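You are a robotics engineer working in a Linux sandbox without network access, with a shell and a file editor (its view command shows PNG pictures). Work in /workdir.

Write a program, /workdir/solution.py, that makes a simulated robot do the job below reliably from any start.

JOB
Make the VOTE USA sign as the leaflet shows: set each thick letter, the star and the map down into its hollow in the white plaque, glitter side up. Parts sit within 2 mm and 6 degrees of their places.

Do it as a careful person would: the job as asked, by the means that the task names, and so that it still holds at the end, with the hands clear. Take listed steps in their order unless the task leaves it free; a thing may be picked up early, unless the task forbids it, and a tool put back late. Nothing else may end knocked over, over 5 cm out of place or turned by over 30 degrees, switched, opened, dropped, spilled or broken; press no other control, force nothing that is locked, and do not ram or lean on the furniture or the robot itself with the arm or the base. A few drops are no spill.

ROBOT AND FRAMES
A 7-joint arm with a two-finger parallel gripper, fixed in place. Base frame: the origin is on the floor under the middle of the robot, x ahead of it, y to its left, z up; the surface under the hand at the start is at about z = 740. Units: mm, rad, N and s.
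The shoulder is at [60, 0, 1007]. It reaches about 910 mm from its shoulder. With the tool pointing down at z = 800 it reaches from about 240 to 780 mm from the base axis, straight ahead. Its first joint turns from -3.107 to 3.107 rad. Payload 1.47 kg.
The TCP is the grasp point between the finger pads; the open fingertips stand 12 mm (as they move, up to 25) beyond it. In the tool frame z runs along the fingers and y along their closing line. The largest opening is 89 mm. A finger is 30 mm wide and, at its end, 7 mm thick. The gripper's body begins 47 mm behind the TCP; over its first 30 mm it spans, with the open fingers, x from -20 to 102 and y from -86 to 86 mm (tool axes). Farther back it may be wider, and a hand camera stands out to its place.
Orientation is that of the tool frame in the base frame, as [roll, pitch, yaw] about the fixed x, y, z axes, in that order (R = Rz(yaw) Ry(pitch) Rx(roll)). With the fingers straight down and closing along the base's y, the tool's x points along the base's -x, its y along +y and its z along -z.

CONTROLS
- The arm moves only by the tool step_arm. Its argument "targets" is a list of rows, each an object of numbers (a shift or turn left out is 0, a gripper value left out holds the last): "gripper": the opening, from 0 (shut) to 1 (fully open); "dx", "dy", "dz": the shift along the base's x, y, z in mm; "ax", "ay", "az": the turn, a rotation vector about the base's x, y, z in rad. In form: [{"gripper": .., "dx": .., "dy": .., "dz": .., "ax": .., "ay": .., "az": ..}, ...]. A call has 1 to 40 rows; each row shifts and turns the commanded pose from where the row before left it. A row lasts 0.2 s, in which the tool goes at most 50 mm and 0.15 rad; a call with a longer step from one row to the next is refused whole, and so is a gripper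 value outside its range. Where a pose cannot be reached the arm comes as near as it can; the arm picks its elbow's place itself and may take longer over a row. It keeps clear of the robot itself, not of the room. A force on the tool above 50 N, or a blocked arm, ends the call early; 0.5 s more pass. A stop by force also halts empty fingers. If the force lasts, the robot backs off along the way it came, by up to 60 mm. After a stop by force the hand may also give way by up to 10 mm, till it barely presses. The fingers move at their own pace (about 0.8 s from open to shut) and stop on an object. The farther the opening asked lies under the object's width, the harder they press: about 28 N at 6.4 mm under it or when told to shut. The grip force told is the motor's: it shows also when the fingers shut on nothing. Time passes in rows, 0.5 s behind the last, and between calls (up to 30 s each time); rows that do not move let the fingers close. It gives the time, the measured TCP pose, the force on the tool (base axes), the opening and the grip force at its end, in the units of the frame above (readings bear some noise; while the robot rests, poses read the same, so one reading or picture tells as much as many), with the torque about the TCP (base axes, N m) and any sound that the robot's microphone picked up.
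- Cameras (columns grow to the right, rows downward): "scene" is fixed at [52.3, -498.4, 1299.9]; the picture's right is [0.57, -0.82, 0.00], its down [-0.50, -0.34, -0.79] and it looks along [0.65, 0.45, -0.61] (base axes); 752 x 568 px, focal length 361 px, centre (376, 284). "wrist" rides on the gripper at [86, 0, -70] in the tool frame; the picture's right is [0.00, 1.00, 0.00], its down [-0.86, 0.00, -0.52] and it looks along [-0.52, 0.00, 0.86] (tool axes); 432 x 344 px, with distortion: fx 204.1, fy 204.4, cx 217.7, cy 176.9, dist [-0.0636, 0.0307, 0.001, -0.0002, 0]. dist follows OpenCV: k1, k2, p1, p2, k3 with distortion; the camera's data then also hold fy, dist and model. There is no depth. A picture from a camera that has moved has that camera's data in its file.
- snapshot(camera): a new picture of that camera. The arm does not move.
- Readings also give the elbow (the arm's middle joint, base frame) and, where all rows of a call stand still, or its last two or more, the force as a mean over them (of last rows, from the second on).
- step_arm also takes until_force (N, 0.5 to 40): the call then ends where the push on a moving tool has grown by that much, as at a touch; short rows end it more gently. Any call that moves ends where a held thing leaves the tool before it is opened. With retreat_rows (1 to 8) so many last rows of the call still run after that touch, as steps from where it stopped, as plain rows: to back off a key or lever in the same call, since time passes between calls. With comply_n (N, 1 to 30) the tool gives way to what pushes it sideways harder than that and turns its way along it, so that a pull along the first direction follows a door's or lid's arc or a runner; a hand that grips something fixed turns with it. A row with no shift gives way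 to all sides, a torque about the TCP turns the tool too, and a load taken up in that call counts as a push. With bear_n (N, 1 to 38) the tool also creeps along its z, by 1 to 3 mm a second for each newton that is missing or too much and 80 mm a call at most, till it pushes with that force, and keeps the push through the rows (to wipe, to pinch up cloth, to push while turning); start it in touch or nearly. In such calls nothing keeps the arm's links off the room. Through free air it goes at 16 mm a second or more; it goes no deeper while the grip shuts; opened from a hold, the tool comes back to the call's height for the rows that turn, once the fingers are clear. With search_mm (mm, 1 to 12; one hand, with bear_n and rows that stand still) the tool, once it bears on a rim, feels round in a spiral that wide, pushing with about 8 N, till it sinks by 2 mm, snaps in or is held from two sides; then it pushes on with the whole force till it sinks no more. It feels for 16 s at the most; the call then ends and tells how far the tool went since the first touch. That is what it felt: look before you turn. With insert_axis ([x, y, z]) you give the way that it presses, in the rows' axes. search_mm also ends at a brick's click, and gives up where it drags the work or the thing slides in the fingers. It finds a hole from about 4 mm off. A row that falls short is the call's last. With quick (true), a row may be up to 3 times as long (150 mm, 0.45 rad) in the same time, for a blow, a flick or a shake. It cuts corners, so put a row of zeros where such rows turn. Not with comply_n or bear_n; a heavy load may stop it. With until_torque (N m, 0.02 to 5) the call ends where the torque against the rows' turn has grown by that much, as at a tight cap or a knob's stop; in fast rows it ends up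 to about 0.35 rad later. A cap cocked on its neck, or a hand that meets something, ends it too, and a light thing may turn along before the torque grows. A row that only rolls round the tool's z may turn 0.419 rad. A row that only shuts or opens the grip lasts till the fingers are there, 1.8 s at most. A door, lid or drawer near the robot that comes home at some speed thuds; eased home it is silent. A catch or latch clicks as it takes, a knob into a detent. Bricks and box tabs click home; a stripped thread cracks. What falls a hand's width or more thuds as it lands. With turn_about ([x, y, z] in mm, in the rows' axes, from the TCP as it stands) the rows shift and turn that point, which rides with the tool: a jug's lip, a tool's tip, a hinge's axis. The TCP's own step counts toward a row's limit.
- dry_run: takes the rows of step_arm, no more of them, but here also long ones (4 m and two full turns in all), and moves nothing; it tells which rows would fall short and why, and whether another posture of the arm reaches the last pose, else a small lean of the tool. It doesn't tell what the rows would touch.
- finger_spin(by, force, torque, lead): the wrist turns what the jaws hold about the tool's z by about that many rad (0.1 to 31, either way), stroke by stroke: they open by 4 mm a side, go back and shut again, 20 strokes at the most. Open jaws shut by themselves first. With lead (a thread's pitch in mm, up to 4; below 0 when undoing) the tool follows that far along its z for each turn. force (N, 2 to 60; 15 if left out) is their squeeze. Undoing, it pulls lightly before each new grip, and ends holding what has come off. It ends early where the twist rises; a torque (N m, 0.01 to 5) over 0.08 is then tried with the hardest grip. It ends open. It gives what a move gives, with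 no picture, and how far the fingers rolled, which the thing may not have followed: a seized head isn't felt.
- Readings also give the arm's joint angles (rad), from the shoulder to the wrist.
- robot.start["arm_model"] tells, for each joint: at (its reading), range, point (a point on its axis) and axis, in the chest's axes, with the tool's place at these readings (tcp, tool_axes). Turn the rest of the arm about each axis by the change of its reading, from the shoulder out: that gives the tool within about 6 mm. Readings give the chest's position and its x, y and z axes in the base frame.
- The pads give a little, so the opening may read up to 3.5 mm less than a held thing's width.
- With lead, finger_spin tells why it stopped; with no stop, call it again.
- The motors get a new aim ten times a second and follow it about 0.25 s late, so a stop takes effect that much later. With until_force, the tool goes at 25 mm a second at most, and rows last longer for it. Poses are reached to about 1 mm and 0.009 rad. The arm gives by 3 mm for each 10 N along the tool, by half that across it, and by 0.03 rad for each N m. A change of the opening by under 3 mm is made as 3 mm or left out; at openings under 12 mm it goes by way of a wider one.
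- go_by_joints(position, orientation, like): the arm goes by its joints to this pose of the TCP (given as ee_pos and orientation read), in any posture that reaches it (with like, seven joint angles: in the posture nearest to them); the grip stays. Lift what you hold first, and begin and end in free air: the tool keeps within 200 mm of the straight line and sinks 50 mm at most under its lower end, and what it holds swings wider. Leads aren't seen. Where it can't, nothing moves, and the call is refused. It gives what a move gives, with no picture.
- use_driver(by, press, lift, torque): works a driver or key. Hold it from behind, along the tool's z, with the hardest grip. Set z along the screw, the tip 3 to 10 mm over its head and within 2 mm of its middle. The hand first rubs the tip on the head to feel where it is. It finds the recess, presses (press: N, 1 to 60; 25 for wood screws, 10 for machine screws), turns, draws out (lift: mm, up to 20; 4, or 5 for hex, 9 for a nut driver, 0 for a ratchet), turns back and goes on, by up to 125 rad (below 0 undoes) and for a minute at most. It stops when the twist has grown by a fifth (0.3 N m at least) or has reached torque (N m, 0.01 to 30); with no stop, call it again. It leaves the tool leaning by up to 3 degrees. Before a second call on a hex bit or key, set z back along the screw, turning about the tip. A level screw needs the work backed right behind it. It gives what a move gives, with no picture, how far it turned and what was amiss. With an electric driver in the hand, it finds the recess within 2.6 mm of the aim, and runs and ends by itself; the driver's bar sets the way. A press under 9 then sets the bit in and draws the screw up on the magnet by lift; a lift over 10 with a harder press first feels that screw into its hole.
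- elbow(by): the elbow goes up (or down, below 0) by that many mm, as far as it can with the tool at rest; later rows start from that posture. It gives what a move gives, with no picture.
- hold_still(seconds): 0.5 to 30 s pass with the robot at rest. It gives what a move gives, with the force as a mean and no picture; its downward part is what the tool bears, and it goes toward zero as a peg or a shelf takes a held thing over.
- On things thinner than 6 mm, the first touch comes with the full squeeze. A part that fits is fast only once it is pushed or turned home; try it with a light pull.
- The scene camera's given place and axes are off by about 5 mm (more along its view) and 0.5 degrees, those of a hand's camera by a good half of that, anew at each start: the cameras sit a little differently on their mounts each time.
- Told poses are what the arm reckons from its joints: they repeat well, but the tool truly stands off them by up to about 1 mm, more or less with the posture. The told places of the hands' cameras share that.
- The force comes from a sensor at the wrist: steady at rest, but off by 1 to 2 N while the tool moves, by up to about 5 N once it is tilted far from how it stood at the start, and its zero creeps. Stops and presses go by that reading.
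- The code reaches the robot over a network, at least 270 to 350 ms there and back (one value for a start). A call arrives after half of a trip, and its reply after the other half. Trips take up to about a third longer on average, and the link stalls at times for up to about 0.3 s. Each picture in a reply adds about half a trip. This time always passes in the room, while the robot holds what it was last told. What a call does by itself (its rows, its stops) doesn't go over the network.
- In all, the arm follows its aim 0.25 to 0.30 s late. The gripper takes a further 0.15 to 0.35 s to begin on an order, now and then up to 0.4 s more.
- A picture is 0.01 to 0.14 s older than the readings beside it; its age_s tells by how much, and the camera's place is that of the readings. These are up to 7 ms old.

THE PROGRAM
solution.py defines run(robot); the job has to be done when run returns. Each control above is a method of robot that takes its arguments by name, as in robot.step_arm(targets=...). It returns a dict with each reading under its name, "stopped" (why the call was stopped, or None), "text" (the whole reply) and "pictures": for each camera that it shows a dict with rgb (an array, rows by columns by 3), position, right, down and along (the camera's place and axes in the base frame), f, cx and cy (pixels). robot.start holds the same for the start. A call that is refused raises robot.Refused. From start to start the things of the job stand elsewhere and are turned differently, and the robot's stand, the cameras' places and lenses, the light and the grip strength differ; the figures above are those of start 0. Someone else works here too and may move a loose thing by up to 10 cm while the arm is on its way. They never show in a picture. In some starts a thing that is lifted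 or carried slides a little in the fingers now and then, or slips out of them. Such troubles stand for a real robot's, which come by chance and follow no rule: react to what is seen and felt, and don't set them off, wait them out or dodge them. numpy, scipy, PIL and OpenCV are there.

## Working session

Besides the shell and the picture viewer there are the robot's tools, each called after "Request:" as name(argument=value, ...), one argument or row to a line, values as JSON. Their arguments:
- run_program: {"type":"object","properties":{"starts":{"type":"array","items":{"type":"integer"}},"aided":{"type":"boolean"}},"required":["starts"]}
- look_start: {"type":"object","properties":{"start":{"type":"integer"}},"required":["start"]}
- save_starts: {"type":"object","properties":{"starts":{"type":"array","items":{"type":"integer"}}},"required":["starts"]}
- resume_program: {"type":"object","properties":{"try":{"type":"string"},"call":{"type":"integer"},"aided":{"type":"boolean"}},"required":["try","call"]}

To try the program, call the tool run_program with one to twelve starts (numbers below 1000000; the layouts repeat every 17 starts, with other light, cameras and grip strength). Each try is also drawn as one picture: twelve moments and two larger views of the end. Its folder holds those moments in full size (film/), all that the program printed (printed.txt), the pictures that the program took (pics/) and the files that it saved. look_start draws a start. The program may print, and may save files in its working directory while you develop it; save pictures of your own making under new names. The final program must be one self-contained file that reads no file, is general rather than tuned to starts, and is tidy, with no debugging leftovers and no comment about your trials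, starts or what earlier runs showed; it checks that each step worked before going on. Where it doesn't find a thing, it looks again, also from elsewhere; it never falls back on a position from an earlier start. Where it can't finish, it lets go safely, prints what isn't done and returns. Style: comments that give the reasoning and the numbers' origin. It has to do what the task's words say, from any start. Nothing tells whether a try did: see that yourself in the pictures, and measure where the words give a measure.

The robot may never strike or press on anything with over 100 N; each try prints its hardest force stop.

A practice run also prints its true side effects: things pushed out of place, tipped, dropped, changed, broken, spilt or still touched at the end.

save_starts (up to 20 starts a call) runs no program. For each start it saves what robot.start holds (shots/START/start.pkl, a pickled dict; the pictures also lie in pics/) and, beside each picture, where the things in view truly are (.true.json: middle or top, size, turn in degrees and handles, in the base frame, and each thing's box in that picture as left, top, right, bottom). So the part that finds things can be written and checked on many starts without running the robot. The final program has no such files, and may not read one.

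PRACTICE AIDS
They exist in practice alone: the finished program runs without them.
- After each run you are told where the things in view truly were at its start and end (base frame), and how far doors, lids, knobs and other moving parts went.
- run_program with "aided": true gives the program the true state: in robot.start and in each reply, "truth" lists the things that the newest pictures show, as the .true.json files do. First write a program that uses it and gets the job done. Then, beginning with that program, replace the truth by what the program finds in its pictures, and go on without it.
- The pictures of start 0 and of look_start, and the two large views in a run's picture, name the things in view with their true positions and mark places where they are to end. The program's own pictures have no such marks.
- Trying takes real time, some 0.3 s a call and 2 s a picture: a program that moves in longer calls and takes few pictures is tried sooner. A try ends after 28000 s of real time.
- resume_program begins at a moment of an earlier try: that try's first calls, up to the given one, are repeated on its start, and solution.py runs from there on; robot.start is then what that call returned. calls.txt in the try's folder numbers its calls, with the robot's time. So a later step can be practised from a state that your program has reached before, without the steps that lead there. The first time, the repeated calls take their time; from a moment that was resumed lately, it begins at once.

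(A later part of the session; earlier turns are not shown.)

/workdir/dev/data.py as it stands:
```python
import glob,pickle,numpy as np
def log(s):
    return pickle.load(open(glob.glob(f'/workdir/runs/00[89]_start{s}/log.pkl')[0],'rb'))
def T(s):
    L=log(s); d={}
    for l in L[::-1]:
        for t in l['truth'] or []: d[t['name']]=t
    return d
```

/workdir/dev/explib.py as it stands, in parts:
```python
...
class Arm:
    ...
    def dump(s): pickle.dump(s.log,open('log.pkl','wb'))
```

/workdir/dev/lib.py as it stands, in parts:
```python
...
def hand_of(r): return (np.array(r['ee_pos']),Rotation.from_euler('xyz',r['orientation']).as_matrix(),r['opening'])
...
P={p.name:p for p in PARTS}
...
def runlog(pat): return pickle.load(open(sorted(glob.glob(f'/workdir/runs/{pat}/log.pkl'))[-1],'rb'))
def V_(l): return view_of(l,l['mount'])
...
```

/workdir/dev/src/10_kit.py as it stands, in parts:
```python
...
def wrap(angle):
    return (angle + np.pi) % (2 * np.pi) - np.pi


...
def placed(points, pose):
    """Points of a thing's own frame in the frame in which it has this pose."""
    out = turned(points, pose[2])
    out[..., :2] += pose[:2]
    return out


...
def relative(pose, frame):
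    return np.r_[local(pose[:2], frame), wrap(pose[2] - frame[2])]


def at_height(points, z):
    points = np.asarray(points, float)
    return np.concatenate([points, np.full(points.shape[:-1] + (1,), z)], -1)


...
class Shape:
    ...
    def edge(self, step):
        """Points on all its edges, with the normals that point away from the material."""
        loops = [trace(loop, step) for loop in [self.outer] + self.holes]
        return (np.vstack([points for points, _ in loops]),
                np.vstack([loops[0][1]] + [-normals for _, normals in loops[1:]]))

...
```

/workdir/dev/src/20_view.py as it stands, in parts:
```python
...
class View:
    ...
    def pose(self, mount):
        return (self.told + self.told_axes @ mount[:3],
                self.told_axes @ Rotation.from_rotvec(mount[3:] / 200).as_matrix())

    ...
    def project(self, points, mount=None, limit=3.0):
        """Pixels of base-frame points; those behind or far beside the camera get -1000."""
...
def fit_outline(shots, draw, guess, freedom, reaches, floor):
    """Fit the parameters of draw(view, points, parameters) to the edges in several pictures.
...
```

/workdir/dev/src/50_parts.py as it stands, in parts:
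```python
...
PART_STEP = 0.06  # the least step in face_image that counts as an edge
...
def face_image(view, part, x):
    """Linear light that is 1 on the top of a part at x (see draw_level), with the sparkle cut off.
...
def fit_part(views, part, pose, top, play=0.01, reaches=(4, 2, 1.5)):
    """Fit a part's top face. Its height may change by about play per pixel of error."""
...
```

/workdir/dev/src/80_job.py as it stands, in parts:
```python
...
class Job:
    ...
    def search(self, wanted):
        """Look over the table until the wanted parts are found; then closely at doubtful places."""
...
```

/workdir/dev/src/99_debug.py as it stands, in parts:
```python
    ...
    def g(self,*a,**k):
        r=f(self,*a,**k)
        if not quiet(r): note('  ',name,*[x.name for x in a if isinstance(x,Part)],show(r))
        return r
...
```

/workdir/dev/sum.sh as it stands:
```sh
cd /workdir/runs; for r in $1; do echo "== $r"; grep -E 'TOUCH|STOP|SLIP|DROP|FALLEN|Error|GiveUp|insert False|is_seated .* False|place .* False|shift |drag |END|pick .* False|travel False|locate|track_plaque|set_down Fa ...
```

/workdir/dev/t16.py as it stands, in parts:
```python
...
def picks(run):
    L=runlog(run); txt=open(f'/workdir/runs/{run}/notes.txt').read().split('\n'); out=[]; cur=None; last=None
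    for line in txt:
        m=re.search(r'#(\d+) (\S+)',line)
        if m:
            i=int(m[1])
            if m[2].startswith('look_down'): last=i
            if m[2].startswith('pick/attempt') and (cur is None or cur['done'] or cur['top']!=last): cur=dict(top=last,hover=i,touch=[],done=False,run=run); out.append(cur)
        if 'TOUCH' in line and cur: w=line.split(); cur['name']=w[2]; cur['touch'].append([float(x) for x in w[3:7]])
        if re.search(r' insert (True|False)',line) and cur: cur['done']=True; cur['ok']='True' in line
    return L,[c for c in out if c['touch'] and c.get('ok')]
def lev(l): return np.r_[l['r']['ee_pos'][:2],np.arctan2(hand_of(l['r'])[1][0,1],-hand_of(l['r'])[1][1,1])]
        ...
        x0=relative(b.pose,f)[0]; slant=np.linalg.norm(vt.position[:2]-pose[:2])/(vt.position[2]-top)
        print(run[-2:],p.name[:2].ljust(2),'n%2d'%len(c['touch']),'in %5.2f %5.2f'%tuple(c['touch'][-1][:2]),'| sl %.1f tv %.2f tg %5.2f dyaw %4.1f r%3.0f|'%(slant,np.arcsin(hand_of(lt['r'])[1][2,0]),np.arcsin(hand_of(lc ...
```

```bash
cd /workdir; sh dev/sum.sh '020_start37' 60; cd dev; python3 t23.py 020_start37 map; python3 t16.py '0[12]*' 2>&1 | awk '$3!="n" || 1' | wc -l
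```

```text
== 020_start37
[shift V True] [DROP V 0.52] 
     233 FALLEN V ([320.0, 536.0, 765.0], -52.0, 12) (318 537 762 y306 s0.81) (348 541 757 y66 s0.56) (317 562 757 y126 s0.54)
   [retrieve V True] [rescue V True] V:0 [DROP O 0.37] 
     368 FALLEN O ([374.0, 428.0, 766.0], -60.0, 0) (373 428 762 y6 s0.89) (386 478 757 y6 s0.31) (268 492 762 y6 s0.31)
   [retrieve O True] [rescue O True] O:0 [DROP T 0.77] 
     519 FALLEN T ([352.0, 452.0, 766.0], -47.0, 0) (351 452 762 y312 s0.77) (304 545 757 y6 s0.51) (327 554 757 y42 s0.51)
   [retrieve T True] [rescue T True] T:0 [DROP E 0.31] 
     672 FALLEN E ([395.0, 443.0, 766.0], -52.0, 0) (394 442 762 y306 s0.80) (382 433 762 y306 s0.59) (406 454 766 y312 s0.57)
   [retrieve E True] [rescue E True] E:5 0 [DROP U 0.13] [rescue U True] [DROP S 0.38] 
     903 FALLEN S ([266.0, 564.0, 776.0], 130.0, 0) (265 563 771 y132 s0.84) (242 539 762 y132 s0.46) (320 541 757 y156 s0.44)
   [retrieve S True] [rescue S True] S:5 0 [travel False ] [DROP A 0.93] [rescue A True] A:0 [shift star False] [drag star False] [place star False] [DROP map 0.59] 
    1147 FALLEN map ([383.0, 410.0, 766.0], -51.0, 0) (381 409 762 y312 s0.61) (354 406 757 y312 s0.54) (536 457 775 y306 s0.34)
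   [retrieve map True] [rescue map True] map:6 6 6 5 6 6 6 5 6 6 6 6 6 [insert False ] map:6 6 6 6 6 6 6 6 6 6 6 6 6 [insert False ] map:5 5 5 4 6 5 5 5 6 5 6 5 5 [insert False ] map:6 4 [insert False ] map:6 0 
    1713 END VOTEUSAmap 758.33 cpu 68.59
116 1202 z809 yaw 1.86 op 40.8 held [350.72 405.24 779.03] true ([351.0, 405.0, 787.0], -52.0, 0) home [351.75 406.34 310.64] [292 204] seen [0.28 0.52] -2.1 0.32
117 1206 z791 yaw 1.86 op 40.8 held [351.72 406.94 760.43] true ([352.0, 407.0, 768.0], -52.0, 0) home [351.74 406.09 310.66] [271 198] seen [-0.    0.84] -1.9 0.40
118 1254 z790 yaw 1.86 op 40.8 held [351.9  405.49 760.02] true ([352.0, 406.0, 768.0], -52.0, 0) home [351.96 406.29 310.65] [269 185] seen [0.43 0.38] -1.9 0.41
123 1348 z810 yaw 1.86 op 40.8 held [351.41 406.13 778.53] true ([352.0, 406.0, 786.0], -52.0, 0) home [351.49 406.34 310.69] [296 197] seen [0.48 0.8 ] -2.3 0.33
124 1352 z793 yaw 1.86 op 40.8 held [351.61 406.43 761.13] true ([352.0, 406.0, 769.0], -52.0, 0) home [351.73 406.21 310.67] [272 191] seen [-0.13  0.54] -2.0 0.42
125 1395 z792 yaw 1.86 op 40.8 held [351.48 405.81 760.41] true ([352.0, 406.0, 768.0], -52.0, 1) home [351.77 406.05 310.67] [274 200] seen [-0.03  0.02] -1.7 0.34
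130 1488 z810 yaw 1.86 op 40.8 held [351.78 404.91 778.43] true ([351.0, 405.0, 786.0], -51.0, 0) home [351.64 406.27 310.73] [294 202] seen [0.5  0.98] -1.3 0.34
131 1493 z792 yaw 1.87 op 40.8 held [351.57 406.51 760.53] true ([352.0, 407.0, 769.0], -51.0, 0) home [351.82 406.13 310.69] [275 200] seen [0.25 0.4 ] -1.1 0.36
132 1546 z792 yaw 1.86 op 40.8 held [351.86 405.99 759.74] true ([352.0, 406.0, 767.0], -51.0, 2) home [351.87 405.87 310.69] [268 198] seen [0.89 0.01] 0.2 0.19
137 1622 z811 yaw 1.86 op 40.8 held [351.7  406.37 779.03] true ([352.0, 406.0, 786.0], -51.0, 0) home [351.39 406.24 310.65] [295 211] seen [0.19 0.76] -1.1 0.34
138 1626 z793 yaw 1.86 op 40.8 held [352.1  406.56 761.43] true ([352.0, 407.0, 769.0], -51.0, 0) home [351.94 406.09 310.68] [278 194] seen [0.13 0.61] -1.0 0.40
143 1676 z810 yaw 1.86 op 40.8 held [351.89 405.28 778.34] true ([352.0, 406.0, 786.0], -50.0, 0) home [351.67 406.16 310.71] [295 207] seen [0.63 1.04] -0.8 0.38
144 1681 z794 yaw 1.86 op 40.8 held [351.39 406.88 761.44] true ([351.0, 407.0, 769.0], -50.0, 0) home [351.62 406.19 310.67] [276 194] seen [0.52 0.25] -2.6 0.24
10
```

```bash
cd /workdir/dev; cat > t24.py <<'E'
from t16 import *
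def inhand(l):
    p=P[l['hold'][0]]; pos,R,op=hand_of(l['r']); yaw=np.arctan2(R[0,1],-R[1,1]); o=pos+R@l['hold'][1]
    s=fit_part([V_(l)],p,np.r_[o[:2],yaw+l['hold'][2]],o[2]+16)
    return np.r_[relative(s.pose,np.r_[o[:2],yaw])[:2],57.3*wrap(s.pose[2]-yaw-l['hold'][2]),s.share]
for run in sorted(d.split('/')[-1] for d in glob.glob('/workdir/runs/'+sys.argv[1])):
    try: L,C=picks(run)
    except Exception as e: print(run,e); continue
    for c in C:
      try:
        p=P[c['name']]; lt,lh,lc=L[c['top']],L[c['hover']],L[c['hover']+1]; pose,top,_=lh['loose'][p.name]
        b=fit_part([V_(lt),V_(lh)],p,pose,top,.3); cc=fit_part([V_(lc)],p,b.pose,top); f=lev(lc)
        d=relative(cc.pose,f)-relative(b.pose,f)
        ins=[l for l in L[c['hover']+2:c['hover']+5] if l['hold'] and 'insert' in l['tag']]
        h=inhand(ins[0]); g=inhand([l for l in ins if l['r']['ee_pos'][2]<800][0])
        print(run[:3],run[-2:],p.name[:2].ljust(2),'n%2d'%len(c['touch']),'in %5.2f %5.2f'%tuple(c['touch'][-1][:2]),'| close %5.2f %5.2f %5.1f %.2f |'%(d[0],d[1],d[2]*57.3,cc.share),'hand %5.2f %5.2f %5.1f %.2f |'%tuple(h),'low %5.2f %5.2f %5.1f %.2f'%tuple(g),'t%.1f'%np.arcsin(hand_of(lc['r'])[1][2,0]))
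      except Exception as e: print(run,c['name'],repr(e))
E
python3 t24.py '0[12]*' > /tmp/t24.txt 2>&1; wc -l /tmp/t24.txt; ls ../runs | tail -40 | tr '\n' ' '; sort -k3,3 -s /tmp/t24.txt | tail -150
```

```text
119 /tmp/t24.txt
008_start3 008_start4 008_start5 008_start6 008_start7 008_start8 009_start10 009_start11 009_start12 009_start13 009_start14 009_start15 009_start16 009_start9 010_start12 011_start17 011_start29 012_start17 013_start18 013_start19 013_start20 013_start21 013_start22 013_start23 014_start19 015_start18 015_start19 015_start20 015_start27 015_start30 016_start19 017_start20 018_start20 019_start25 019_start28 019_start31 019_start34 020_start37 020_start42 020_start48 013 18 A  n 1 in  0.24  0.14 | close -0.31 -0.19   0.6 0.88 | hand -0.74 -0.35  -1.5 0.68 | low -0.61 -0.12  -0.6 0.86 t0.0
013 20 A  n 1 in -0.29  0.33 | close -0.38  0.53   0.2 0.82 | hand  0.77 -0.44   0.0 0.67 | low  0.91 -0.16   0.0 0.81 t-0.0
013 21 A  n 2 in  0.63 -0.57 | close -0.06 -0.06  -0.1 0.92 | hand -0.07  0.36   0.4 0.76 | low -0.25  0.28   0.8 0.96 t0.0
013 22 A  n 7 in -0.41  0.32 | close -0.00 -0.13 359.5 0.86 | hand  0.10 -0.85  -1.1 0.75 | low -0.28 -1.38  -1.3 0.78 t0.0
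013 23 A  n 1 in -0.10  0.13 | close  0.97  0.21   0.2 0.92 | hand  0.74 -0.67  -0.4 0.67 | low  1.36 -0.74   0.0 0.79 t0.0
015 19 A  n 1 in  0.63  0.15 | close -0.46  0.33   0.7 0.85 | hand -0.23 -1.29   1.0 0.59 | low -0.27 -0.57   0.8 0.68 t0.0
015 20 A  n 1 in -0.22  0.32 | close -0.24  0.18  -0.1 0.84 | hand -0.16 -0.66  -0.7 0.71 | low  0.48 -0.24  -0.1 0.89 t0.0
015 30 A  n 1 in  0.41 -0.33 | close  0.13  0.25  -0.0 0.89 | hand -0.41  0.46  -0.3 0.74 | low -0.33  0.88   0.4 0.93 t-0.0
019 34 A  n 1 in -0.38  0.14 | close -0.26  0.16  -0.1 0.90 | hand  0.92 -0.66   0.1 0.70 | low  0.81 -0.85   0.3 0.94 t-0.0
020 37 A  n 1 in -0.39  0.22 | close  0.13 -0.21  -0.0 0.92 | hand  0.27 -0.65   0.0 0.69 | low  0.22 -0.40   0.1 0.92 t0.0
020 42 A  n 4 in  0.63  0.99 | close  0.28 -0.05   0.1 0.86 | hand  0.07 -0.85   1.6 0.62 | low  0.49 -0.51   1.3 0.71 t0.0
020 48 A  n 2 in  0.83  0.18 | close  0.26 -0.58   0.3 0.86 | hand  0.09  0.56  -0.3 0.74 | low -0.91  0.49   0.0 0.94 t-0.0
013 18 E  n 2 in  0.55  0.26 | close  0.13  0.23   0.2 0.77 | hand -0.84 -0.28  -0.0 0.91 | low -0.24  0.05  -0.1 0.93 t0.0
013 20 E  n 1 in -0.16  0.21 | close -0.07 -0.21   0.1 0.82 | hand  0.31 -0.65   0.7 0.83 | low  0.83 -0.45   0.9 0.82 t-0.0
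013 21 E  n 9 in  1.34  0.43 | close -0.40 -0.27  -0.0 0.80 | hand -0.93 -0.69  -1.1 0.75 | low -0.80 -0.76  -0.5 0.93 t0.0
013 22 E  n 1 in -0.19  0.05 | close  0.06  0.53 359.0 0.77 | hand  1.25 -0.39   0.2 0.72 | low  1.14 -0.33  -1.2 0.81 t0.0
013 23 E  n 1 in  0.38  0.52 | close  0.34  0.04   0.4 0.90 | hand -0.30 -0.46  -0.3 0.58 | low -0.69 -0.41  -0.1 0.78 t-0.0
015 18 E  n 1 in  0.22 -0.12 | close -0.03 -0.45   0.6 0.75 | hand  0.31  0.10   0.9 0.72 | low -0.02  0.03   0.3 0.93 t0.0
015 19 E  n 1 in  0.09 -0.58 | close  0.15 -0.68  -0.9 0.94 | hand  0.78  0.41   0.4 0.82 | low  0.01  0.59   0.4 0.80 t0.0
015 20 E  n 1 in -0.05  0.32 | close -0.67  0.26  -0.1 0.80 | hand  0.97 -0.32  -0.0 0.63 | low  0.74 -0.29  -0.4 0.78 t0.0
015 27 E  n 1 in  0.52 -0.32 | close -0.06 -0.29  -0.2 0.81 | hand -0.63  0.80   0.7 0.83 | low  0.10  1.11   0.6 0.85 t-0.0
015 30 E  n 3 in  0.08 -0.18 | close  0.20  0.15   0.1 0.82 | hand  1.19 -0.87  -1.0 0.68 | low  0.70 -0.74  -0.9 0.89 t0.0
019 31 E  n 2 in -0.28 -0.68 | close -0.10  0.60   0.2 0.94 | hand  0.73  1.04   1.4 0.62 | low  0.11  1.27   1.5 0.78 t-0.2
020 37 E  n 2 in -0.68 -0.16 | close  0.29 -0.03  -0.8 0.85 | hand  1.76 -0.10  -0.0 0.76 | low  1.47  0.12  -0.3 0.84 t0.0
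020 42 E  n 2 in  0.63 -0.30 | close -0.12 -0.22   0.3 0.84 | hand -0.86 -0.64  -0.2 0.63 | low  0.17 -0.26   0.3 0.78 t-0.0
020 48 E  n 3 in -1.34 -0.40 | close  0.58  0.29   0.1 0.90 | hand  0.87  0.59   0.3 0.94 | low  0.64  0.71   0.3 0.98 t0.0
013 18 O  n 1 in  0.41  0.45 | close  0.21  0.19  -0.0 0.91 | hand -0.47 -0.75   0.0 0.73 | low -0.54 -0.35  -0.0 0.85 t0.0
013 19 O  n 1 in -0.32 -0.18 | close -0.06 -0.19   0.0 0.89 | hand -0.81 -0.00  -0.0 0.88 | low -0.29  0.45   0.0 0.84 t-0.0
013 20 O  n 1 in  0.08  0.43 | close -0.06  0.22  -0.0 0.80 | hand  0.28 -0.58   0.0 0.58 | low  0.51 -0.26  -0.0 0.71 t-0.0
013 21 O  n 1 in  0.48  0.05 | close -0.18  0.17  -0.0 0.84 | hand -0.38 -1.08  -0.0 0.64 | low -0.43 -0.69  -0.0 0.65 t0.0
013 22 O  n 9 in -1.61 -0.58 | close -0.00  0.01  -0.0 0.91 | hand  0.76  0.67   0.0 0.45 | low  1.12  0.50  -0.0 0.42 t0.0
013 23 O  n 1 in  0.04  0.18 | close  0.23  0.06  -0.0 0.89 | hand  1.17 -0.83  -0.0 0.75 | low  0.59 -0.52  -0.0 0.81 t-0.0
015 18 O  n 1 in  0.57  0.37 | close -0.11  0.11   0.0 0.89 | hand -0.67 -0.44   0.0 0.72 | low -0.47 -0.17   0.0 0.87 t0.0
015 19 O  n 1 in -0.36 -0.02 | close  0.09 -0.34  -0.0 0.89 | hand  0.02  0.36  -0.0 0.76 | low -0.23  0.01  -0.0 0.59 t0.0
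015 20 O  n 1 in  0.04  0.12 | close -0.08  0.14  -0.0 0.82 | hand  0.23 -0.56  -0.0 0.58 | low -0.04 -0.58   0.0 0.75 t0.0
015 30 O  n 2 in  0.44 -0.28 | close -0.04  0.21  -0.0 0.92 | hand -0.50  1.02  -0.0 0.71 | low -0.73  0.84  -0.0 0.80 t-0.0
019 25 O  n 3 in -0.90 -0.13 | close -0.11  0.02  -0.0 0.83 | hand  0.58 -0.19  -0.0 0.71 | low  1.99  0.24   0.0 0.68 t-0.0
019 31 O  n 1 in  0.09  0.40 | close -0.04  0.30  -0.0 0.84 | hand -0.24  0.12  -0.0 0.86 | low  0.01  0.36  -0.0 0.89 t-0.0
020 37 O  n 1 in  0.24 -0.07 | close  0.07 -0.66  -0.0 0.90 | hand -0.10  0.16   0.0 0.74 | low  0.36  0.41   0.0 0.67 t0.0
020 42 O  n 2 in -0.70 -0.07 | close -0.38  0.27  -0.0 0.84 | hand  0.52  0.68  -0.0 0.75 | low  0.39  0.46  -0.0 0.75 t0.0
020 48 O  n 2 in  0.91 -0.05 | close  0.27  0.10  -0.0 0.93 | hand -0.83  0.32  -0.0 0.74 | low -0.87  0.59  -0.0 0.84 t0.0
013 18 S  n 1 in -0.38 -0.91 | close  0.18 -0.25   0.7 0.82 | hand  0.12  0.71   0.4 0.73 | low  0.82  0.24   1.5 0.76 t0.0
013 20 S  n 1 in  0.30 -0.58 | close -0.45  0.10   0.7 0.88 | hand -0.80  0.68   0.2 0.65 | low -0.46  0.40   0.9 0.71 t-0.0
013 21 S  n 1 in -0.45 -0.19 | close -0.38 -0.16   0.5 0.92 | hand -0.44  0.47   1.0 0.79 | low -0.16  0.29   0.7 0.73 t0.0
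013 22 S  n 7 in -0.24  0.68 | close -0.14 -0.31   1.2 0.81 | hand  0.75 -1.32  -1.0 0.81 | low  1.40 -0.50  -2.0 0.73 t0.2
013 23 S  n 1 in  0.46  0.37 | close  0.23 -0.14   0.0 0.90 | hand -0.41 -0.54   0.2 0.66 | low -0.73 -0.31   0.2 0.72 t0.0
015 19 S  n 4 in  0.44  0.16 | close -0.31 -0.33   0.0 0.90 | hand -0.82 -0.57   0.8 0.58 | low -0.24 -0.71   0.7 0.62 t-0.0
015 20 S  n 1 in  0.05  0.81 | close -0.15  0.16   0.3 0.88 | hand  0.05 -0.04   0.5 0.73 | low -0.32 -0.34   0.3 0.71 t-0.0
015 27 S  n 2 in -0.47 -0.69 | close -0.04  0.03   0.5 0.90 | hand  0.57  0.54   0.2 0.65 | low  1.01  0.01   0.3 0.74 t0.0
015 30 S  n 2 in  0.47 -0.49 | close  0.38  0.16   0.1 0.92 | hand -0.18  0.58   0.3 0.78 | low  0.65  0.85   0.1 0.81 t-0.0
019 25 S  n 1 in -0.21 -0.22 | close -0.40 -0.12   0.2 0.89 | hand  0.72 -0.05   0.7 0.71 | low  0.54  0.09   0.7 0.77 t0.0
019 28 S  n 1 in -0.82 -0.28 | close  0.06 -0.28   0.5 0.88 | hand  1.71 -0.06   0.5 0.72 | low  1.47 -0.17   0.2 0.80 t0.0
019 34 S  n 2 in  0.35  0.33 | close -0.24 -0.09   0.2 0.88 | hand -0.15 -0.43   0.4 0.85 | low -0.67 -0.26   0.7 0.81 t0.0
020 37 S  n 2 in -0.77 -0.28 | close  0.34 -0.02   0.7 0.80 | hand  1.00  0.22  -0.3 0.79 | low  0.99  0.21   1.2 0.70 t-0.0
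020 42 S  n 4 in -0.09  0.70 | close -0.04 -0.17   0.6 0.86 | hand  0.18 -0.51   1.5 0.73 | low  0.98 -0.76   0.6 0.78 t0.0
020 48 S  n 1 in -0.02 -0.04 | close  0.25 -0.11   0.7 0.91 | hand  0.28  0.65   0.4 0.80 | low  0.03  0.44   0.5 0.85 t0.0
013 20 T  n 1 in -0.33  0.74 | close -0.36  0.30   0.2 0.86 | hand -0.80  0.18  -0.2 0.59 | low -0.60 -0.15   0.2 0.76 t-0.0
013 21 T  n 1 in -0.00  0.24 | close -0.11 -0.18  -0.6 0.92 | hand  0.35  0.85  -0.8 0.55 | low  0.67  0.33   0.2 0.82 t0.0
013 22 T  n 1 in -0.25  0.29 | close  0.25  0.21  -0.0 0.88 | hand  0.72  0.99   0.0 0.54 | low  0.09  0.36  -0.3 0.87 t-0.0
013 23 T  n 1 in  0.62 -0.36 | close  0.25  0.05  -0.2 0.87 | hand -0.27  0.42  -0.6 0.64 | low  0.00  0.25  -0.8 0.78 t0.0
015 18 T  n 1 in -0.18 -0.13 | close  0.02  0.11   0.3 0.95 | hand -0.15 -0.46   0.1 0.62 | low -0.12  0.12   0.0 0.91 t-0.0
015 19 T  n 1 in  0.49  0.54 | close -0.65  0.15   0.3 0.93 | hand -0.30 -0.03  -1.0 0.74 | low -1.35 -0.44  -0.9 0.72 t-0.0
015 20 T  n 1 in -0.12  0.01 | close  0.19  0.36   0.0 0.92 | hand  0.20  0.22  -0.4 0.60 | low  0.15 -0.34  -0.1 0.86 t0.0
015 30 T  n 5 in -0.52  0.51 | close  0.03 -0.25   0.2 0.86 | hand  1.81 -1.02   0.4 0.90 | low  0.94 -1.35   0.9 0.76 t0.0
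020 37 T  n 1 in  0.12 -0.02 | close  0.36 -0.13   0.6 0.84 | hand  0.16 -0.18  -0.1 0.52 | low  0.20 -0.74  -0.4 0.85 t0.0
020 42 T  n 1 in -0.14  0.12 | close  0.08  0.02  -0.0 0.79 | hand -0.07 -0.57  -0.3 0.70 | low  0.17 -0.15  -0.5 0.92 t0.0
013 18 U  n10 in  1.58 -0.13 | close -1.12 -0.10  -0.3 0.77 | hand -0.98  0.31  -0.4 0.83 | low -1.08  0.06   0.6 0.88 t0.0
013 20 U  n 3 in -0.97 -0.12 | close  0.21 -0.05   0.1 0.82 | hand  0.95 -0.79  -0.1 0.81 | low  0.53 -0.35   1.0 0.77 t0.0
013 21 U  n 1 in  0.40  0.65 | close -0.36 -0.37  -0.1 0.86 | hand -0.71  0.14  -0.2 0.87 | low -0.73  0.11   0.2 0.81 t0.0
013 22 U  n 1 in  0.28  0.12 | close  0.20  0.10  -0.1 0.82 | hand  0.15  0.96   0.7 0.73 | low  0.80  0.07   0.3 0.71 t-0.0
013 23 U  n 1 in  0.19  0.26 | close  0.36  0.50  -0.4 0.91 | hand  0.37 -0.54  -0.2 0.86 | low  0.23 -0.42  -0.3 0.82 t0.0
015 19 U  n 2 in  0.93  0.30 | close  0.01 -0.61   0.2 0.77 | hand -1.29 -1.34   1.3 0.77 | low -0.89 -1.37  -0.9 0.67 t0.0
015 20 U  n 2 in -0.21  0.29 | close -0.06 -0.36  -0.1 0.82 | hand  1.62 -0.55   0.4 0.91 | low  0.32 -0.36   0.3 0.78 t0.0
015 27 U  n 2 in -0.67 -0.61 | close  0.19  0.11 -359.1 0.81 | hand  0.66  0.97   1.4 0.59 | low  1.01  0.57   0.3 0.59 t-0.0
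015 30 U  n 5 in -0.26 -0.33 | close -0.19 -0.27  -0.6 0.89 | hand -0.09  0.30   0.1 0.87 | low -0.38  0.56   0.0 0.81 t0.0
019 28 U  n 1 in  0.02  0.24 | close  0.40 -0.12  -0.3 0.93 | hand -0.06  0.02   0.5 0.99 | low  0.12  0.18   0.6 0.96 t-0.0
019 31 U  n 8 in -1.15 -0.24 | close -0.39 -0.20 -359.5 0.78 | hand  0.64  0.72   0.4 0.67 | low  0.85  0.56   0.7 0.75 t0.2
020 42 U  n 4 in  0.40  0.44 | close -0.09 -0.33  -0.6 0.82 | hand -0.74 -1.50   0.8 0.77 | low -0.46 -1.32  -0.8 0.70 t0.0
020 48 U  n 1 in -0.19  0.23 | close  0.12  0.18  -0.3 0.91 | hand  0.27  0.30   0.6 0.91 | low -0.30  0.34   0.6 0.78 t0.0
013 18 V  n 1 in  0.08  0.24 | close  0.19 -0.82   0.1 0.88 | hand  0.10 -1.11   0.8 0.93 | low -0.36 -0.57   0.3 0.82 t0.0
013 19 V  n 1 in  0.05  0.30 | close -0.01  0.02 359.9 0.84 | hand -0.18  0.34   0.3 0.87 | low -0.29  0.70   0.7 0.89 t0.0
013 20 V  n 1 in  0.05 -0.29 | close -0.50 -0.15   0.9 0.84 | hand -0.38  1.34  -1.5 0.69 | low -0.68  1.94   2.9 0.69 t0.0
013 21 V  n 3 in -0.94 -0.03 | close  0.40 -0.42   0.3 0.92 | hand  2.02 -0.64   0.7 0.92 | low  1.61 -0.84  -0.3 0.91 t0.0
013 22 V  n 1 in -0.01  0.37 | close -0.09 -0.17   0.4 0.85 | hand  0.22  1.35  -0.2 0.74 | low  0.27  0.91   0.6 0.80 t0.0
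013 23 V  n 1 in  0.21  0.24 | close  0.22 -0.04   0.4 0.83 | hand -0.52 -0.61  -0.2 0.77 | low  0.02 -0.62  -0.8 0.73 t-0.0
015 18 V  n 1 in -0.09  0.32 | close  0.07 -0.73   0.1 0.85 | hand -0.08 -0.95   0.6 0.92 | low -0.39 -0.69   0.1 0.81 t0.0
015 19 V  n 1 in  0.30  0.08 | close -0.23  0.25  -0.2 0.83 | hand -0.73  0.19   0.8 0.86 | low -0.97  0.84   1.3 0.88 t-0.0
015 20 V  n 1 in  0.49 -0.44 | close -0.23  0.33   0.5 0.84 | hand -0.43  1.06  -1.5 0.64 | low -1.18  1.54   2.2 0.68 t0.0
015 27 V  n 1 in  0.38  0.02 | close  0.10 -0.04  -0.1 0.90 | hand -0.23 -1.10   0.3 0.84 | low -0.88 -1.02  -0.6 0.82 t0.0
015 30 V  n 3 in -0.05 -0.34 | close -0.22  0.16   0.1 0.86 | hand  1.09  0.12   0.2 0.89 | low -0.15 -0.38  -0.6 0.84 t-0.0
019 25 V  n 1 in -0.35 -0.53 | close  0.36 -1.30  -0.3 0.82 | hand  0.88 -0.96  -0.5 0.84 | low  0.62 -0.77  -1.1 0.92 t0.0
019 28 V  n13 in  1.34 -0.34 | close -0.11 -0.63  -0.2 0.88 | hand -1.90 -0.32   0.9 0.87 | low -2.01 -0.31  -0.1 0.88 t0.0
019 34 V  n 1 in  0.10 -0.20 | close  0.12 -0.01   0.4 0.88 | hand  0.18  1.80   0.1 0.77 | low -0.14  1.73   1.2 0.85 t0.0
020 37 V  n 1 in -0.21  0.54 | close  0.10 -0.74   0.0 0.81 | hand  0.55 -0.62   0.2 0.88 | low  0.31 -0.84  -0.1 0.85 t-0.0
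020 42 V  n 3 in -0.42  0.15 | close  0.02 -0.21  -0.1 0.80 | hand  0.33 -2.10  -0.6 0.87 | low -0.05 -1.90  -0.8 0.96 t0.0
020 48 V  n 2 in  0.27 -0.31 | close -0.16 -0.08  -0.2 0.83 | hand -0.11 -0.29   0.3 0.84 | low -0.96 -0.49  -0.6 0.84 t-0.0
012_start17 list index out of range
014_start19 list index out of range
016_start19 list index out of range
017_start20 list index out of range
018_start20 list index out of range
013 18 ma n 1 in -0.62  0.65 | close -0.40 -0.51   0.8 0.56 | hand -0.97 -0.04   0.1 0.57 | low -0.41 -0.32   0.1 0.68 t-0.0
013 20 ma n 1 in  0.26 -0.46 | close -0.41 -0.17   0.5 0.79 | hand  1.30 -1.34   0.8 0.24 | low  0.90 -1.98   1.1 0.29 t-0.0
013 21 ma n 1 in  0.14 -0.17 | close -0.30 -0.16  -0.0 0.74 | hand -0.29  0.50  -0.2 0.61 | low -0.80  0.06  -0.1 0.62 t0.0
013 22 ma n 1 in -0.21  0.10 | close  0.06  0.02   0.1 0.57 | hand  0.17  0.32   0.3 0.59 | low -0.16  0.50   0.2 0.57 t0.0
013 23 ma n 4 in  0.46  0.85 | close  0.94 -0.06   0.2 0.45 | hand  1.19  0.17  -1.4 0.59 | low  0.27  0.12  -0.6 0.46 t-0.0
015 19 ma n 1 in  0.35 -0.00 | close -0.43 -0.36   0.2 0.57 | hand -1.41 -0.70   0.3 0.61 | low -1.10  0.01  -0.0 0.41 t0.0
015 20 ma n 6 in  0.06 -0.17 | close -0.46  0.07   0.3 0.81 | hand  0.21 -0.53  -3.4 0.20 | low -0.11 -0.89  -2.4 0.25 t0.0
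015 30 ma n 1 in  0.21 -0.20 | close -0.06  0.03  -0.0 0.50 | hand -0.42  0.75   0.7 0.50 | low -0.62  0.41   0.6 0.55 t0.0
020 37 ma n 2 in -0.49 -0.47 | close -0.33  0.36   0.3 0.55 | hand  0.63  1.04  -0.8 0.38 | low  0.52  0.25  -2.6 0.24 t-0.0
020 42 ma n 6 in  0.23 -0.48 | close -0.40 -0.49  -0.0 0.67 | hand -0.58  0.85   0.2 0.74 | low -1.21  0.84   0.0 0.57 t0.0
013 18 st n 1 in  0.14  0.26 | close -0.56  0.05  -0.1 0.84 | hand -1.19  0.28   0.1 0.80 | low -0.91 -0.07   0.4 0.73 t-0.0
013 21 st n 2 in -0.26 -0.30 | close -0.45 -0.04  -0.3 0.81 | hand -1.06 -0.05   0.5 0.73 | low -1.60 -0.13   0.5 0.58 t-0.2
013 22 st n 1 in  0.28 -0.26 | close -0.24 -0.09   0.2 0.97 | hand -1.77  0.34   0.4 0.71 | low -1.81  0.70  -0.1 0.72 t0.0
013 23 st n 1 in  0.32  0.34 | close -0.01  0.06  -0.3 0.73 | hand  0.17 -0.15   0.1 0.47 | low -0.19 -0.37  -0.3 0.48 t0.2
015 19 st n 4 in  0.19  0.47 | close -1.25 -0.73   0.2 0.69 | hand -0.99 -0.47   0.3 0.83 | low -0.96 -0.52  -0.2 0.66 t0.0
015 30 st n 5 in -0.05 -0.64 | close -0.23  0.18   0.2 0.78 | hand -1.14  1.82  -0.3 0.62 | low -0.92  0.69  -0.5 0.73 t-0.2
020 42 st n 1 in  0.42 -0.29 | close -0.23 -0.36   0.4 0.77 | hand -1.00 -0.06   0.9 0.50 | low -1.44  0.46   0.9 0.51 t0.0
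020 48 st n 1 in -0.06  0.10 | close -0.74 -0.05   0.1 0.89 | hand -1.08 -0.24  -0.0 0.77 | low -0.32 -0.10   0.2 0.82 t0.0
```

```bash
cd /workdir/dev; cat > t25.py <<'E'
from lib import *
import re
def inhand(l):
    p=P[l['hold'][0]]; pos,R,op=hand_of(l['r']); yaw=np.arctan2(R[0,1],-R[1,1]); o=pos+R@l['hold'][1]
    s=fit_part([V_(l)],p,np.r_[o[:2],yaw+l['hold'][2]],o[2]+16)
    return np.r_[relative(s.pose,np.r_[o[:2],yaw])[:2],57.3*wrap(s.pose[2]-yaw-l['hold'][2]),s.share]
D=[]
for run in sorted(d.split('/')[-1] for d in glob.glob('/workdir/runs/'+sys.argv[1])):
    try: L=runlog(run)
    except Exception: continue
    h=g=None; k=0
    for line in open(f'/workdir/runs/{run}/notes.txt'):
        m=re.search(r'#(\d+) insert',line)
        if m:
            l=L[int(m[1])]; f=inhand(l)
            if l['r']['ee_pos'][2]>803: h=f; k=0
            else: g=f
        if 'TOUCH' in line:
            w=line.split(); t=[float(x) for x in w[3:7]]
            D.append((run,w[2],k,t,h,g)); k+=1
pickle.dump(D,open('touch.pkl','wb')); print(len(D))
E
python3 t25.py '0[12]*'; cat > t26.py <<'E'
import pickle,numpy as np
from scipy.optimize import minimize
np.set_printoptions(suppress=True,precision=2)
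D=pickle.load(open('touch.pkl','rb'))
for sel,name in ((lambda d:d[1] not in('map','star'),'gold'),(lambda d:d[1] in('map','star'),'pale')):
    E=[d for d in D if sel(d) and (d[3][3]<2 or 4.5<d[3][3]<7)]
    t=np.array([d[3] for d in E]); h=np.array([d[4] for d in E]); g=np.array([d[5] for d in E]); ok=t[:,3]<2
    def nll(w,mask):
        w=w*mask
        x=t[:,0]+w[0]*h[:,0]+w[1]*g[:,0]+w[2]; y=t[:,1]+w[3]*h[:,1]+w[4]*g[:,1]+w[5]; a=(t[:,2]+w[6]*h[:,2]+w[7]*g[:,2])*w[8]
        r=np.sqrt(x*x+y*y*w[11]**2+1e-6)+np.sqrt(a*a+1e-4); p=1/(1+np.exp((r-w[9])/w[10])); p=np.clip(p,1e-3,1-1e-3)
        return -np.sum(np.where(ok,np.log(p),np.log(1-p)))
    print(name,len(E),ok.sum())
    for mask in ([0,0,1,0,0,1,0,0,1,1,1,1],[1,0,1,1,0,1,1,0,1,1,1,1],[0,1,1,0,1,1,0,1,1,1,1,1],[1]*12):
        r=minimize(nll,[.3,.3,0,.3,.3,0,.2,.2,.3,1,.3,1],args=(np.array(mask),),method='Powell'); print('%.1f'%r.fun,r.x*mask)
E
python3 t26.py
```

```text
Traceback (most recent call last):
  File "/workdir/dev/t25.py", line 15, in <module>
    l=L[int(m[1])]; f=inhand(l)
                      ~~~~~~^^^
  File "/workdir/dev/t25.py", line 4, in inhand
    p=P[l['hold'][0]]; pos,R,op=hand_of(l['r']); yaw=np.arctan2(R[0,1],-R[1,1]); o=pos+R@l['hold'][1]
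        ~^^^^^^^^
KeyError: 'hold'
Traceback (most recent call last):
  File "/workdir/dev/t26.py", line 4, in <module>
    D=pickle.load(open('touch.pkl','rb'))
                  ~~~~^^^^^^^^^^^^^^^^^^
FileNotFoundError: [Errno 2] No such file or directory: 'touch.pkl'
```

```bash
cd /workdir/dev; sed -i 's/    h=g=None; k=0/    if not L or "hold" not in L[-1]: continue\n    h=g=None; k=0/' t25.py; python3 t25.py '0[12]*';python3 t26.py
```

```text
540
gold 296 110
182.5 [ 0.    0.    0.12  0.    0.   -0.1   0.    0.    0.03  0.55  1.11  2.25]
137.1 [ 0.95  0.   -0.12  0.47  0.    0.02  0.82  0.   -0.32  0.87  0.36  1.2 ]
141.9 [ 0.    0.95 -0.11  0.    0.41  0.01  0.   -0.76  0.23  0.83  0.36  1.17]
125.5 [ 0.63  0.44 -0.16  0.49  0.02  0.07  0.49  0.46 -0.39  0.9   0.3   1.  ]
pale 170 22
61.5 [ 0.    0.   32.44  0.    0.    0.07  0.    0.   19.53 28.11  4.83 24.94]
33.3 [-0.06  0.   -0.1   0.59  0.    0.46  0.75  0.   -0.45  0.65  0.17  0.51]
50.4 [ 0.    1.47  2.1   0.    3.03 -0.08  0.    4.14  0.26  2.5   0.71  1.34]
31.5 [-2.    2.63  0.8   0.66 -0.26  0.28  2.2  -0.24 -0.57  2.05  0.48  2.  ]
```

```bash
cd /workdir/dev; cat > t25.py <<'E'
from lib import *
import re
def inhand(ls,free):
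    p=P[ls[0]['hold'][0]]; shots=[]; pts,nr=p.edge(1.0)
    for l in ls:
        pos,R,op=hand_of(l['r']); yaw=np.arctan2(R[0,1],-R[1,1]); o=pos+R@l['hold'][1]; v=V_(l); v.frame=np.r_[o[:2],yaw,o[2]+16]; v.h=l['hold'][2]
        shots.append((v,face_image(v,p,np.r_[o[:2],yaw+v.h,o[2]+16]),pts,nr))
    def draw(v,q,x): return v.project(at_height(placed(placed(q,[x[0],x[1],x[2]+v.h]),v.frame),v.frame[3]+x[3]))
    out=[]
    for f in free:
        x,c=fit_outline(shots,draw,np.zeros(4),[f[0],f[1],.0001 if p.name=='O' else f[2],f[3]],(4,2,1.5),PART_STEP)
        out.append(np.r_[x*[1,1,57.3,1],c[:,1].sum()/c[:,0].sum()])
    return np.array(out)
FREE=[(20,20,1,.01),(1,.1,.01,.01),(.5,.07,.005,.01),(1,.05,.005,.01),(1,.1,.01,.2),(.3,.1,.003,.01),(1,.15,.01,.5)]
D=[]
for run in sorted(d.split('/')[-1] for d in glob.glob('/workdir/runs/'+sys.argv[1])):
    try: L=runlog(run)
    except Exception: continue
    if not L or "hold" not in L[-1]: continue
    h=g=None; k=0
    for line in open(f'/workdir/runs/{run}/notes.txt'):
        m=re.search(r'#(\d+) insert',line)
        if m:
            l=L[int(m[1])]
            if l['r']['ee_pos'][2]>803: lh=l; k=0
            else: g=inhand([lh,l],FREE)
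        if 'TOUCH' in line:
            w=line.split(); t=[float(x) for x in w[3:7]]
            D.append((run,w[2],k,t,g)); k+=1
pickle.dump((FREE,D),open('touch.pkl','wb')); print(len(D))
E
python3 t25.py '0[12]*'; cat > t26.py <<'E'
import pickle,numpy as np
from scipy.optimize import minimize
np.set_printoptions(suppress=True,precision=2)
F,D=pickle.load(open('touch.pkl','rb'))
for sel,name in ((lambda d:d[1] not in('map','star'),'gold'),(lambda d:d[1] in('map','star'),'pale')):
    E=[d for d in D if sel(d) and (d[3][3]<2 or 4.5<d[3][3]<7)]
    t=np.array([d[3] for d in E]); ok=t[:,3]<2; print(name,len(E),ok.sum())
    for i,f in enumerate(F):
      g=np.array([d[4][i] for d in E])
      def nll(w):
        x=t[:,0]+w[0]*g[:,0]+w[1]; y=t[:,1]+w[2]*g[:,1]; a=(t[:,2]+w[3]*g[:,2])*.35
        r=np.sqrt(x*x+y*y+1e-6)+np.sqrt(a*a+1e-4); p=1/(1+np.exp((r-w[4])/w[5])); p=np.clip(p,1e-3,1-1e-3)
        return -np.sum(np.where(ok,np.log(p),np.log(1-p)))
      r=minimize(nll,[.8,0,.5,.5,1,.3],method='Powell'); print(f,'%.1f'%r.fun,r.x)
E
python3 t26.py
```

```text
540
gold 296 110
(20, 20, 1, 0.01) 132.7 [ 0.98 -0.11  0.46  0.79  0.81  0.31]
(1, 0.1, 0.01, 0.01) 127.8 [ 0.98 -0.09  4.89  2.36  0.8   0.3 ]
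(0.5, 0.07, 0.005, 0.01) 131.8 [ 1.04 -0.08  8.94  5.17  0.74  0.31]
(1, 0.05, 0.005, 0.01) 130.7 [ 0.98 -0.09 17.68  7.74  0.8   0.32]
(1, 0.1, 0.01, 0.2) 127.9 [ 1.   -0.12  4.99  2.45  0.81  0.3 ]
(0.3, 0.1, 0.003, 0.01) 132.9 [ 1.22 -0.04  4.7   8.83  0.71  0.3 ]
(1, 0.15, 0.01, 0.5) 131.4 [ 0.94 -0.17  2.83  2.29  0.8   0.31]
pale 170 22
(20, 20, 1, 0.01) 34.4 [ 0.08 -0.09  0.42  1.61  0.74  0.3 ]
(1, 0.1, 0.01, 0.01) 48.0 [ 0.08 -0.11  3.55  0.48  0.22  0.24]
(0.5, 0.07, 0.005, 0.01) 48.5 [ 0.08 -0.12  8.91  0.34  0.22  0.24]
(1, 0.05, 0.005, 0.01) 61.8 [-0.01 -0.2  12.16  0.37 -4.1   2.62]
(1, 0.1, 0.01, 0.2) 47.9 [ 0.08 -0.12  3.56  0.47  0.22  0.24]
(0.3, 0.1, 0.003, 0.01) 61.8 [ 1.96  2.09  6.22  0.38 -0.55  1.22]
(1, 0.15, 0.01, 0.5) 47.7 [ 0.13 -0.09  1.81  0.47  0.21  0.24]/workdir/dev/t26.py:12: RuntimeWarning: overflow encountered in exp
  r=np.sqrt(x*x+y*y+1e-6)+np.sqrt(a*a+1e-4); p=1/(1+np.exp((r-w[4])/w[5])); p=np.clip(p,1e-3,1-1e-3)
```

```bash
cd /workdir/dev; grep -n -B8 -A12 'drag star' ../runs/020_start37/notes.txt | cut -c1-150; cat mock.py; ls ../runs/020_start37 ../runs/020_start37/film
```

```text
274- 1085    is_seated A True
275- 1085    place A True
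276- 1092 #104 look_down/locate/attempt [695.7  302.9  870.1    0.52   0.26]
277- 1092    recognise (0, 'star0.81 map0.37')
278- 1092    setting_grip star None
279- 1092    shifting_grip star None
280- 1092    shift star False
281- 1092    dragging_way star None
282: 1092    drag star False
283- 1092    place star False
284- 1095 #105 look_down/locate/attempt [515.4  179.5  809.6    0.52   0.26]
285- 1095    recognise (0, 'star0.34 map0.90')
286- 1095    setting_grip map (array([570.13, 213.97, 771.65,   1.8 ,   0.  ]), np.float64(40.57948160361513), np.float64(0.0))
287- 1104 #106 pick/attempt/place [573.   212.9  809.9    1.79   0.  ]
288- 1104    fit pick map [   1.57    1.13 -155.77] -1.78 0.8
289- 1111 #107 pick/attempt/place [570.2  213.4  771.8    1.79   0.01]
290- 1111    fit pick map [   0.53   -1.72 -155.41] -1.78 0.83
291- 1115    pick map True
292- 1120 DROP map 0.59 [90.37 -6.61]
293- 1135 #108 look_down/review_plaque/rescue [342.9  420.4  982.2    1.83   0.26]
294- 1139 #109 look_down/rescue/place [409.4  376.7  862.2    1.83   0.26]
from lib import *
import lib
class MArm:
    def __init__(s): s.opening=88.9; s.lean=0; s.camera=np.array([86,0,-70.]); s.log=[]
    def go(s,p,step=0): s.aim=np.array(p); return True
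    def open_to(s,o): s.opening=min(o,88.9)
    def lift_to(s,z): s.aim=s.aim.copy(); s.aim[2]=z
    def look(s): return True
class MJob(Job):
    def __init__(s,n,jit=None):
        t=T(n); rooms=pickle.load(open('/workdir/dev/room.pkl','rb')); s.room=Room(rooms[n][0],740.,rooms[n][1]); s.top=758.
        s.plaque=tpose(t['sign plaque']); s.arm=MArm(); s.arm.aim=unwound(np.r_[s.plaque[:2],1040,0,0]); s.hold=None; s.seated=[]; s.out=[]; s.lost={}
        s.loose={P[pname(k)]:Sighting(tpose(v),756.,1) for k,v in t.items() if 'thick' in k}
        if n==3: s.loose[P["star"]]=Sighting(np.array([788,315,-2.9]),756.,1)
        if jit is not None:
            for p,se in s.loose.items(): s.loose[p]=se._replace(pose=se.pose+jit.normal(0,1,3)*[1.5,1.5,.02])
            s.room.table=s.room.table+jit.normal(0,1,3)*[1.5,1.5,.003]; s.room.leaflet=s.room.leaflet+jit.normal(0,1,3)*[1.5,1.5,.003]
    def locate(s,part):
        v=s.look_down(s.loose[part].pose)
        if not v: s.out.append('NOVIEW')
        return True
    def pick(s,part,view,pose,width):
        s.arm.open_to(width+10)
        if not s.travel(s.hover(pose)): s.out.append('NOWAY'); return False
        seen=s.loose.pop(part); s.hold=Hold(part,(np.r_[seen.pose[:2],740]-pose[:3])@tool_axes(pose),seen.pose[2]-pose[3],width); s.arm.opening=width
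        s.out.append('%s%s'%(part.name,'(%.1f)'%pose[4] if pose[4] else '')); return True
    def set_down(s,pose):
        if not s.travel(s.hover(s.tool_at(pose,740))): s.out.append('NOWAYdown'); return False
        s.loose[s.hold.part]=Sighting(pose,756.,1); s.hold=None; s.out.append('>%d,%d'%tuple(local(pose[:2],s.room.table))); return True
    def insert(s,twist):
        if not s.travel(s.hover(s.tool_at(s.home(s.hold.part)+[0,0,twist],752))): s.out.append('NOWAYin'); return False
        s.seated.append(s.hold.part); s.hold=None; return True
    def is_seated(s,p): return True
    def drag(s,part):
        plan=s.dragging_way(part)
        if plan is None: return False
        pose,way=plan; s.arm.open_to(0)
        if not s.travel(s.hover(pose)): s.out.append('NOWAYdrag'); return False
        s.out.append('DRAG%s(t%.1f,%s,c%.0f)'%(part.name,pose[4],turned(way,-s.room.table[2]).round(),s.room.clearance(pose,0))); s.arm.aim=s.arm.aim+np.r_[way,0,0,0]
        s.loose[part]=s.loose[part]._replace(pose=s.loose[part].pose+np.r_[way,0]); return True
if __name__=='__main__':
  for n in range(17):
    t=time.time(); j=MJob(n,np.random.default_rng(int(sys.argv[1])+n) if len(sys.argv)>1 else None)
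    for p in PARTS:
        if p not in j.loose: j.out.append('?'+p.name); continue
        if not j.place(p): j.out.append('FAIL'+p.name+str(local(j.loose[p].pose[:2],j.room.table).round()))
    print(n,' '.join(j.out),'%.0fs'%(time.time()-t),flush=True)
../runs/020_start37:
calls.txt
film
film.png
log.pkl
notes.txt
pics
printed.txt
solution.py

../runs/020_start37/film:
00_0s.png
01_50s.png
02_98s.png
03_169s.png
04_276s.png
05_429s.png
06_591s.png
07_774s.png
08_958s.png
09_1179s.png
10_1452s.png
11_1713s.png
```

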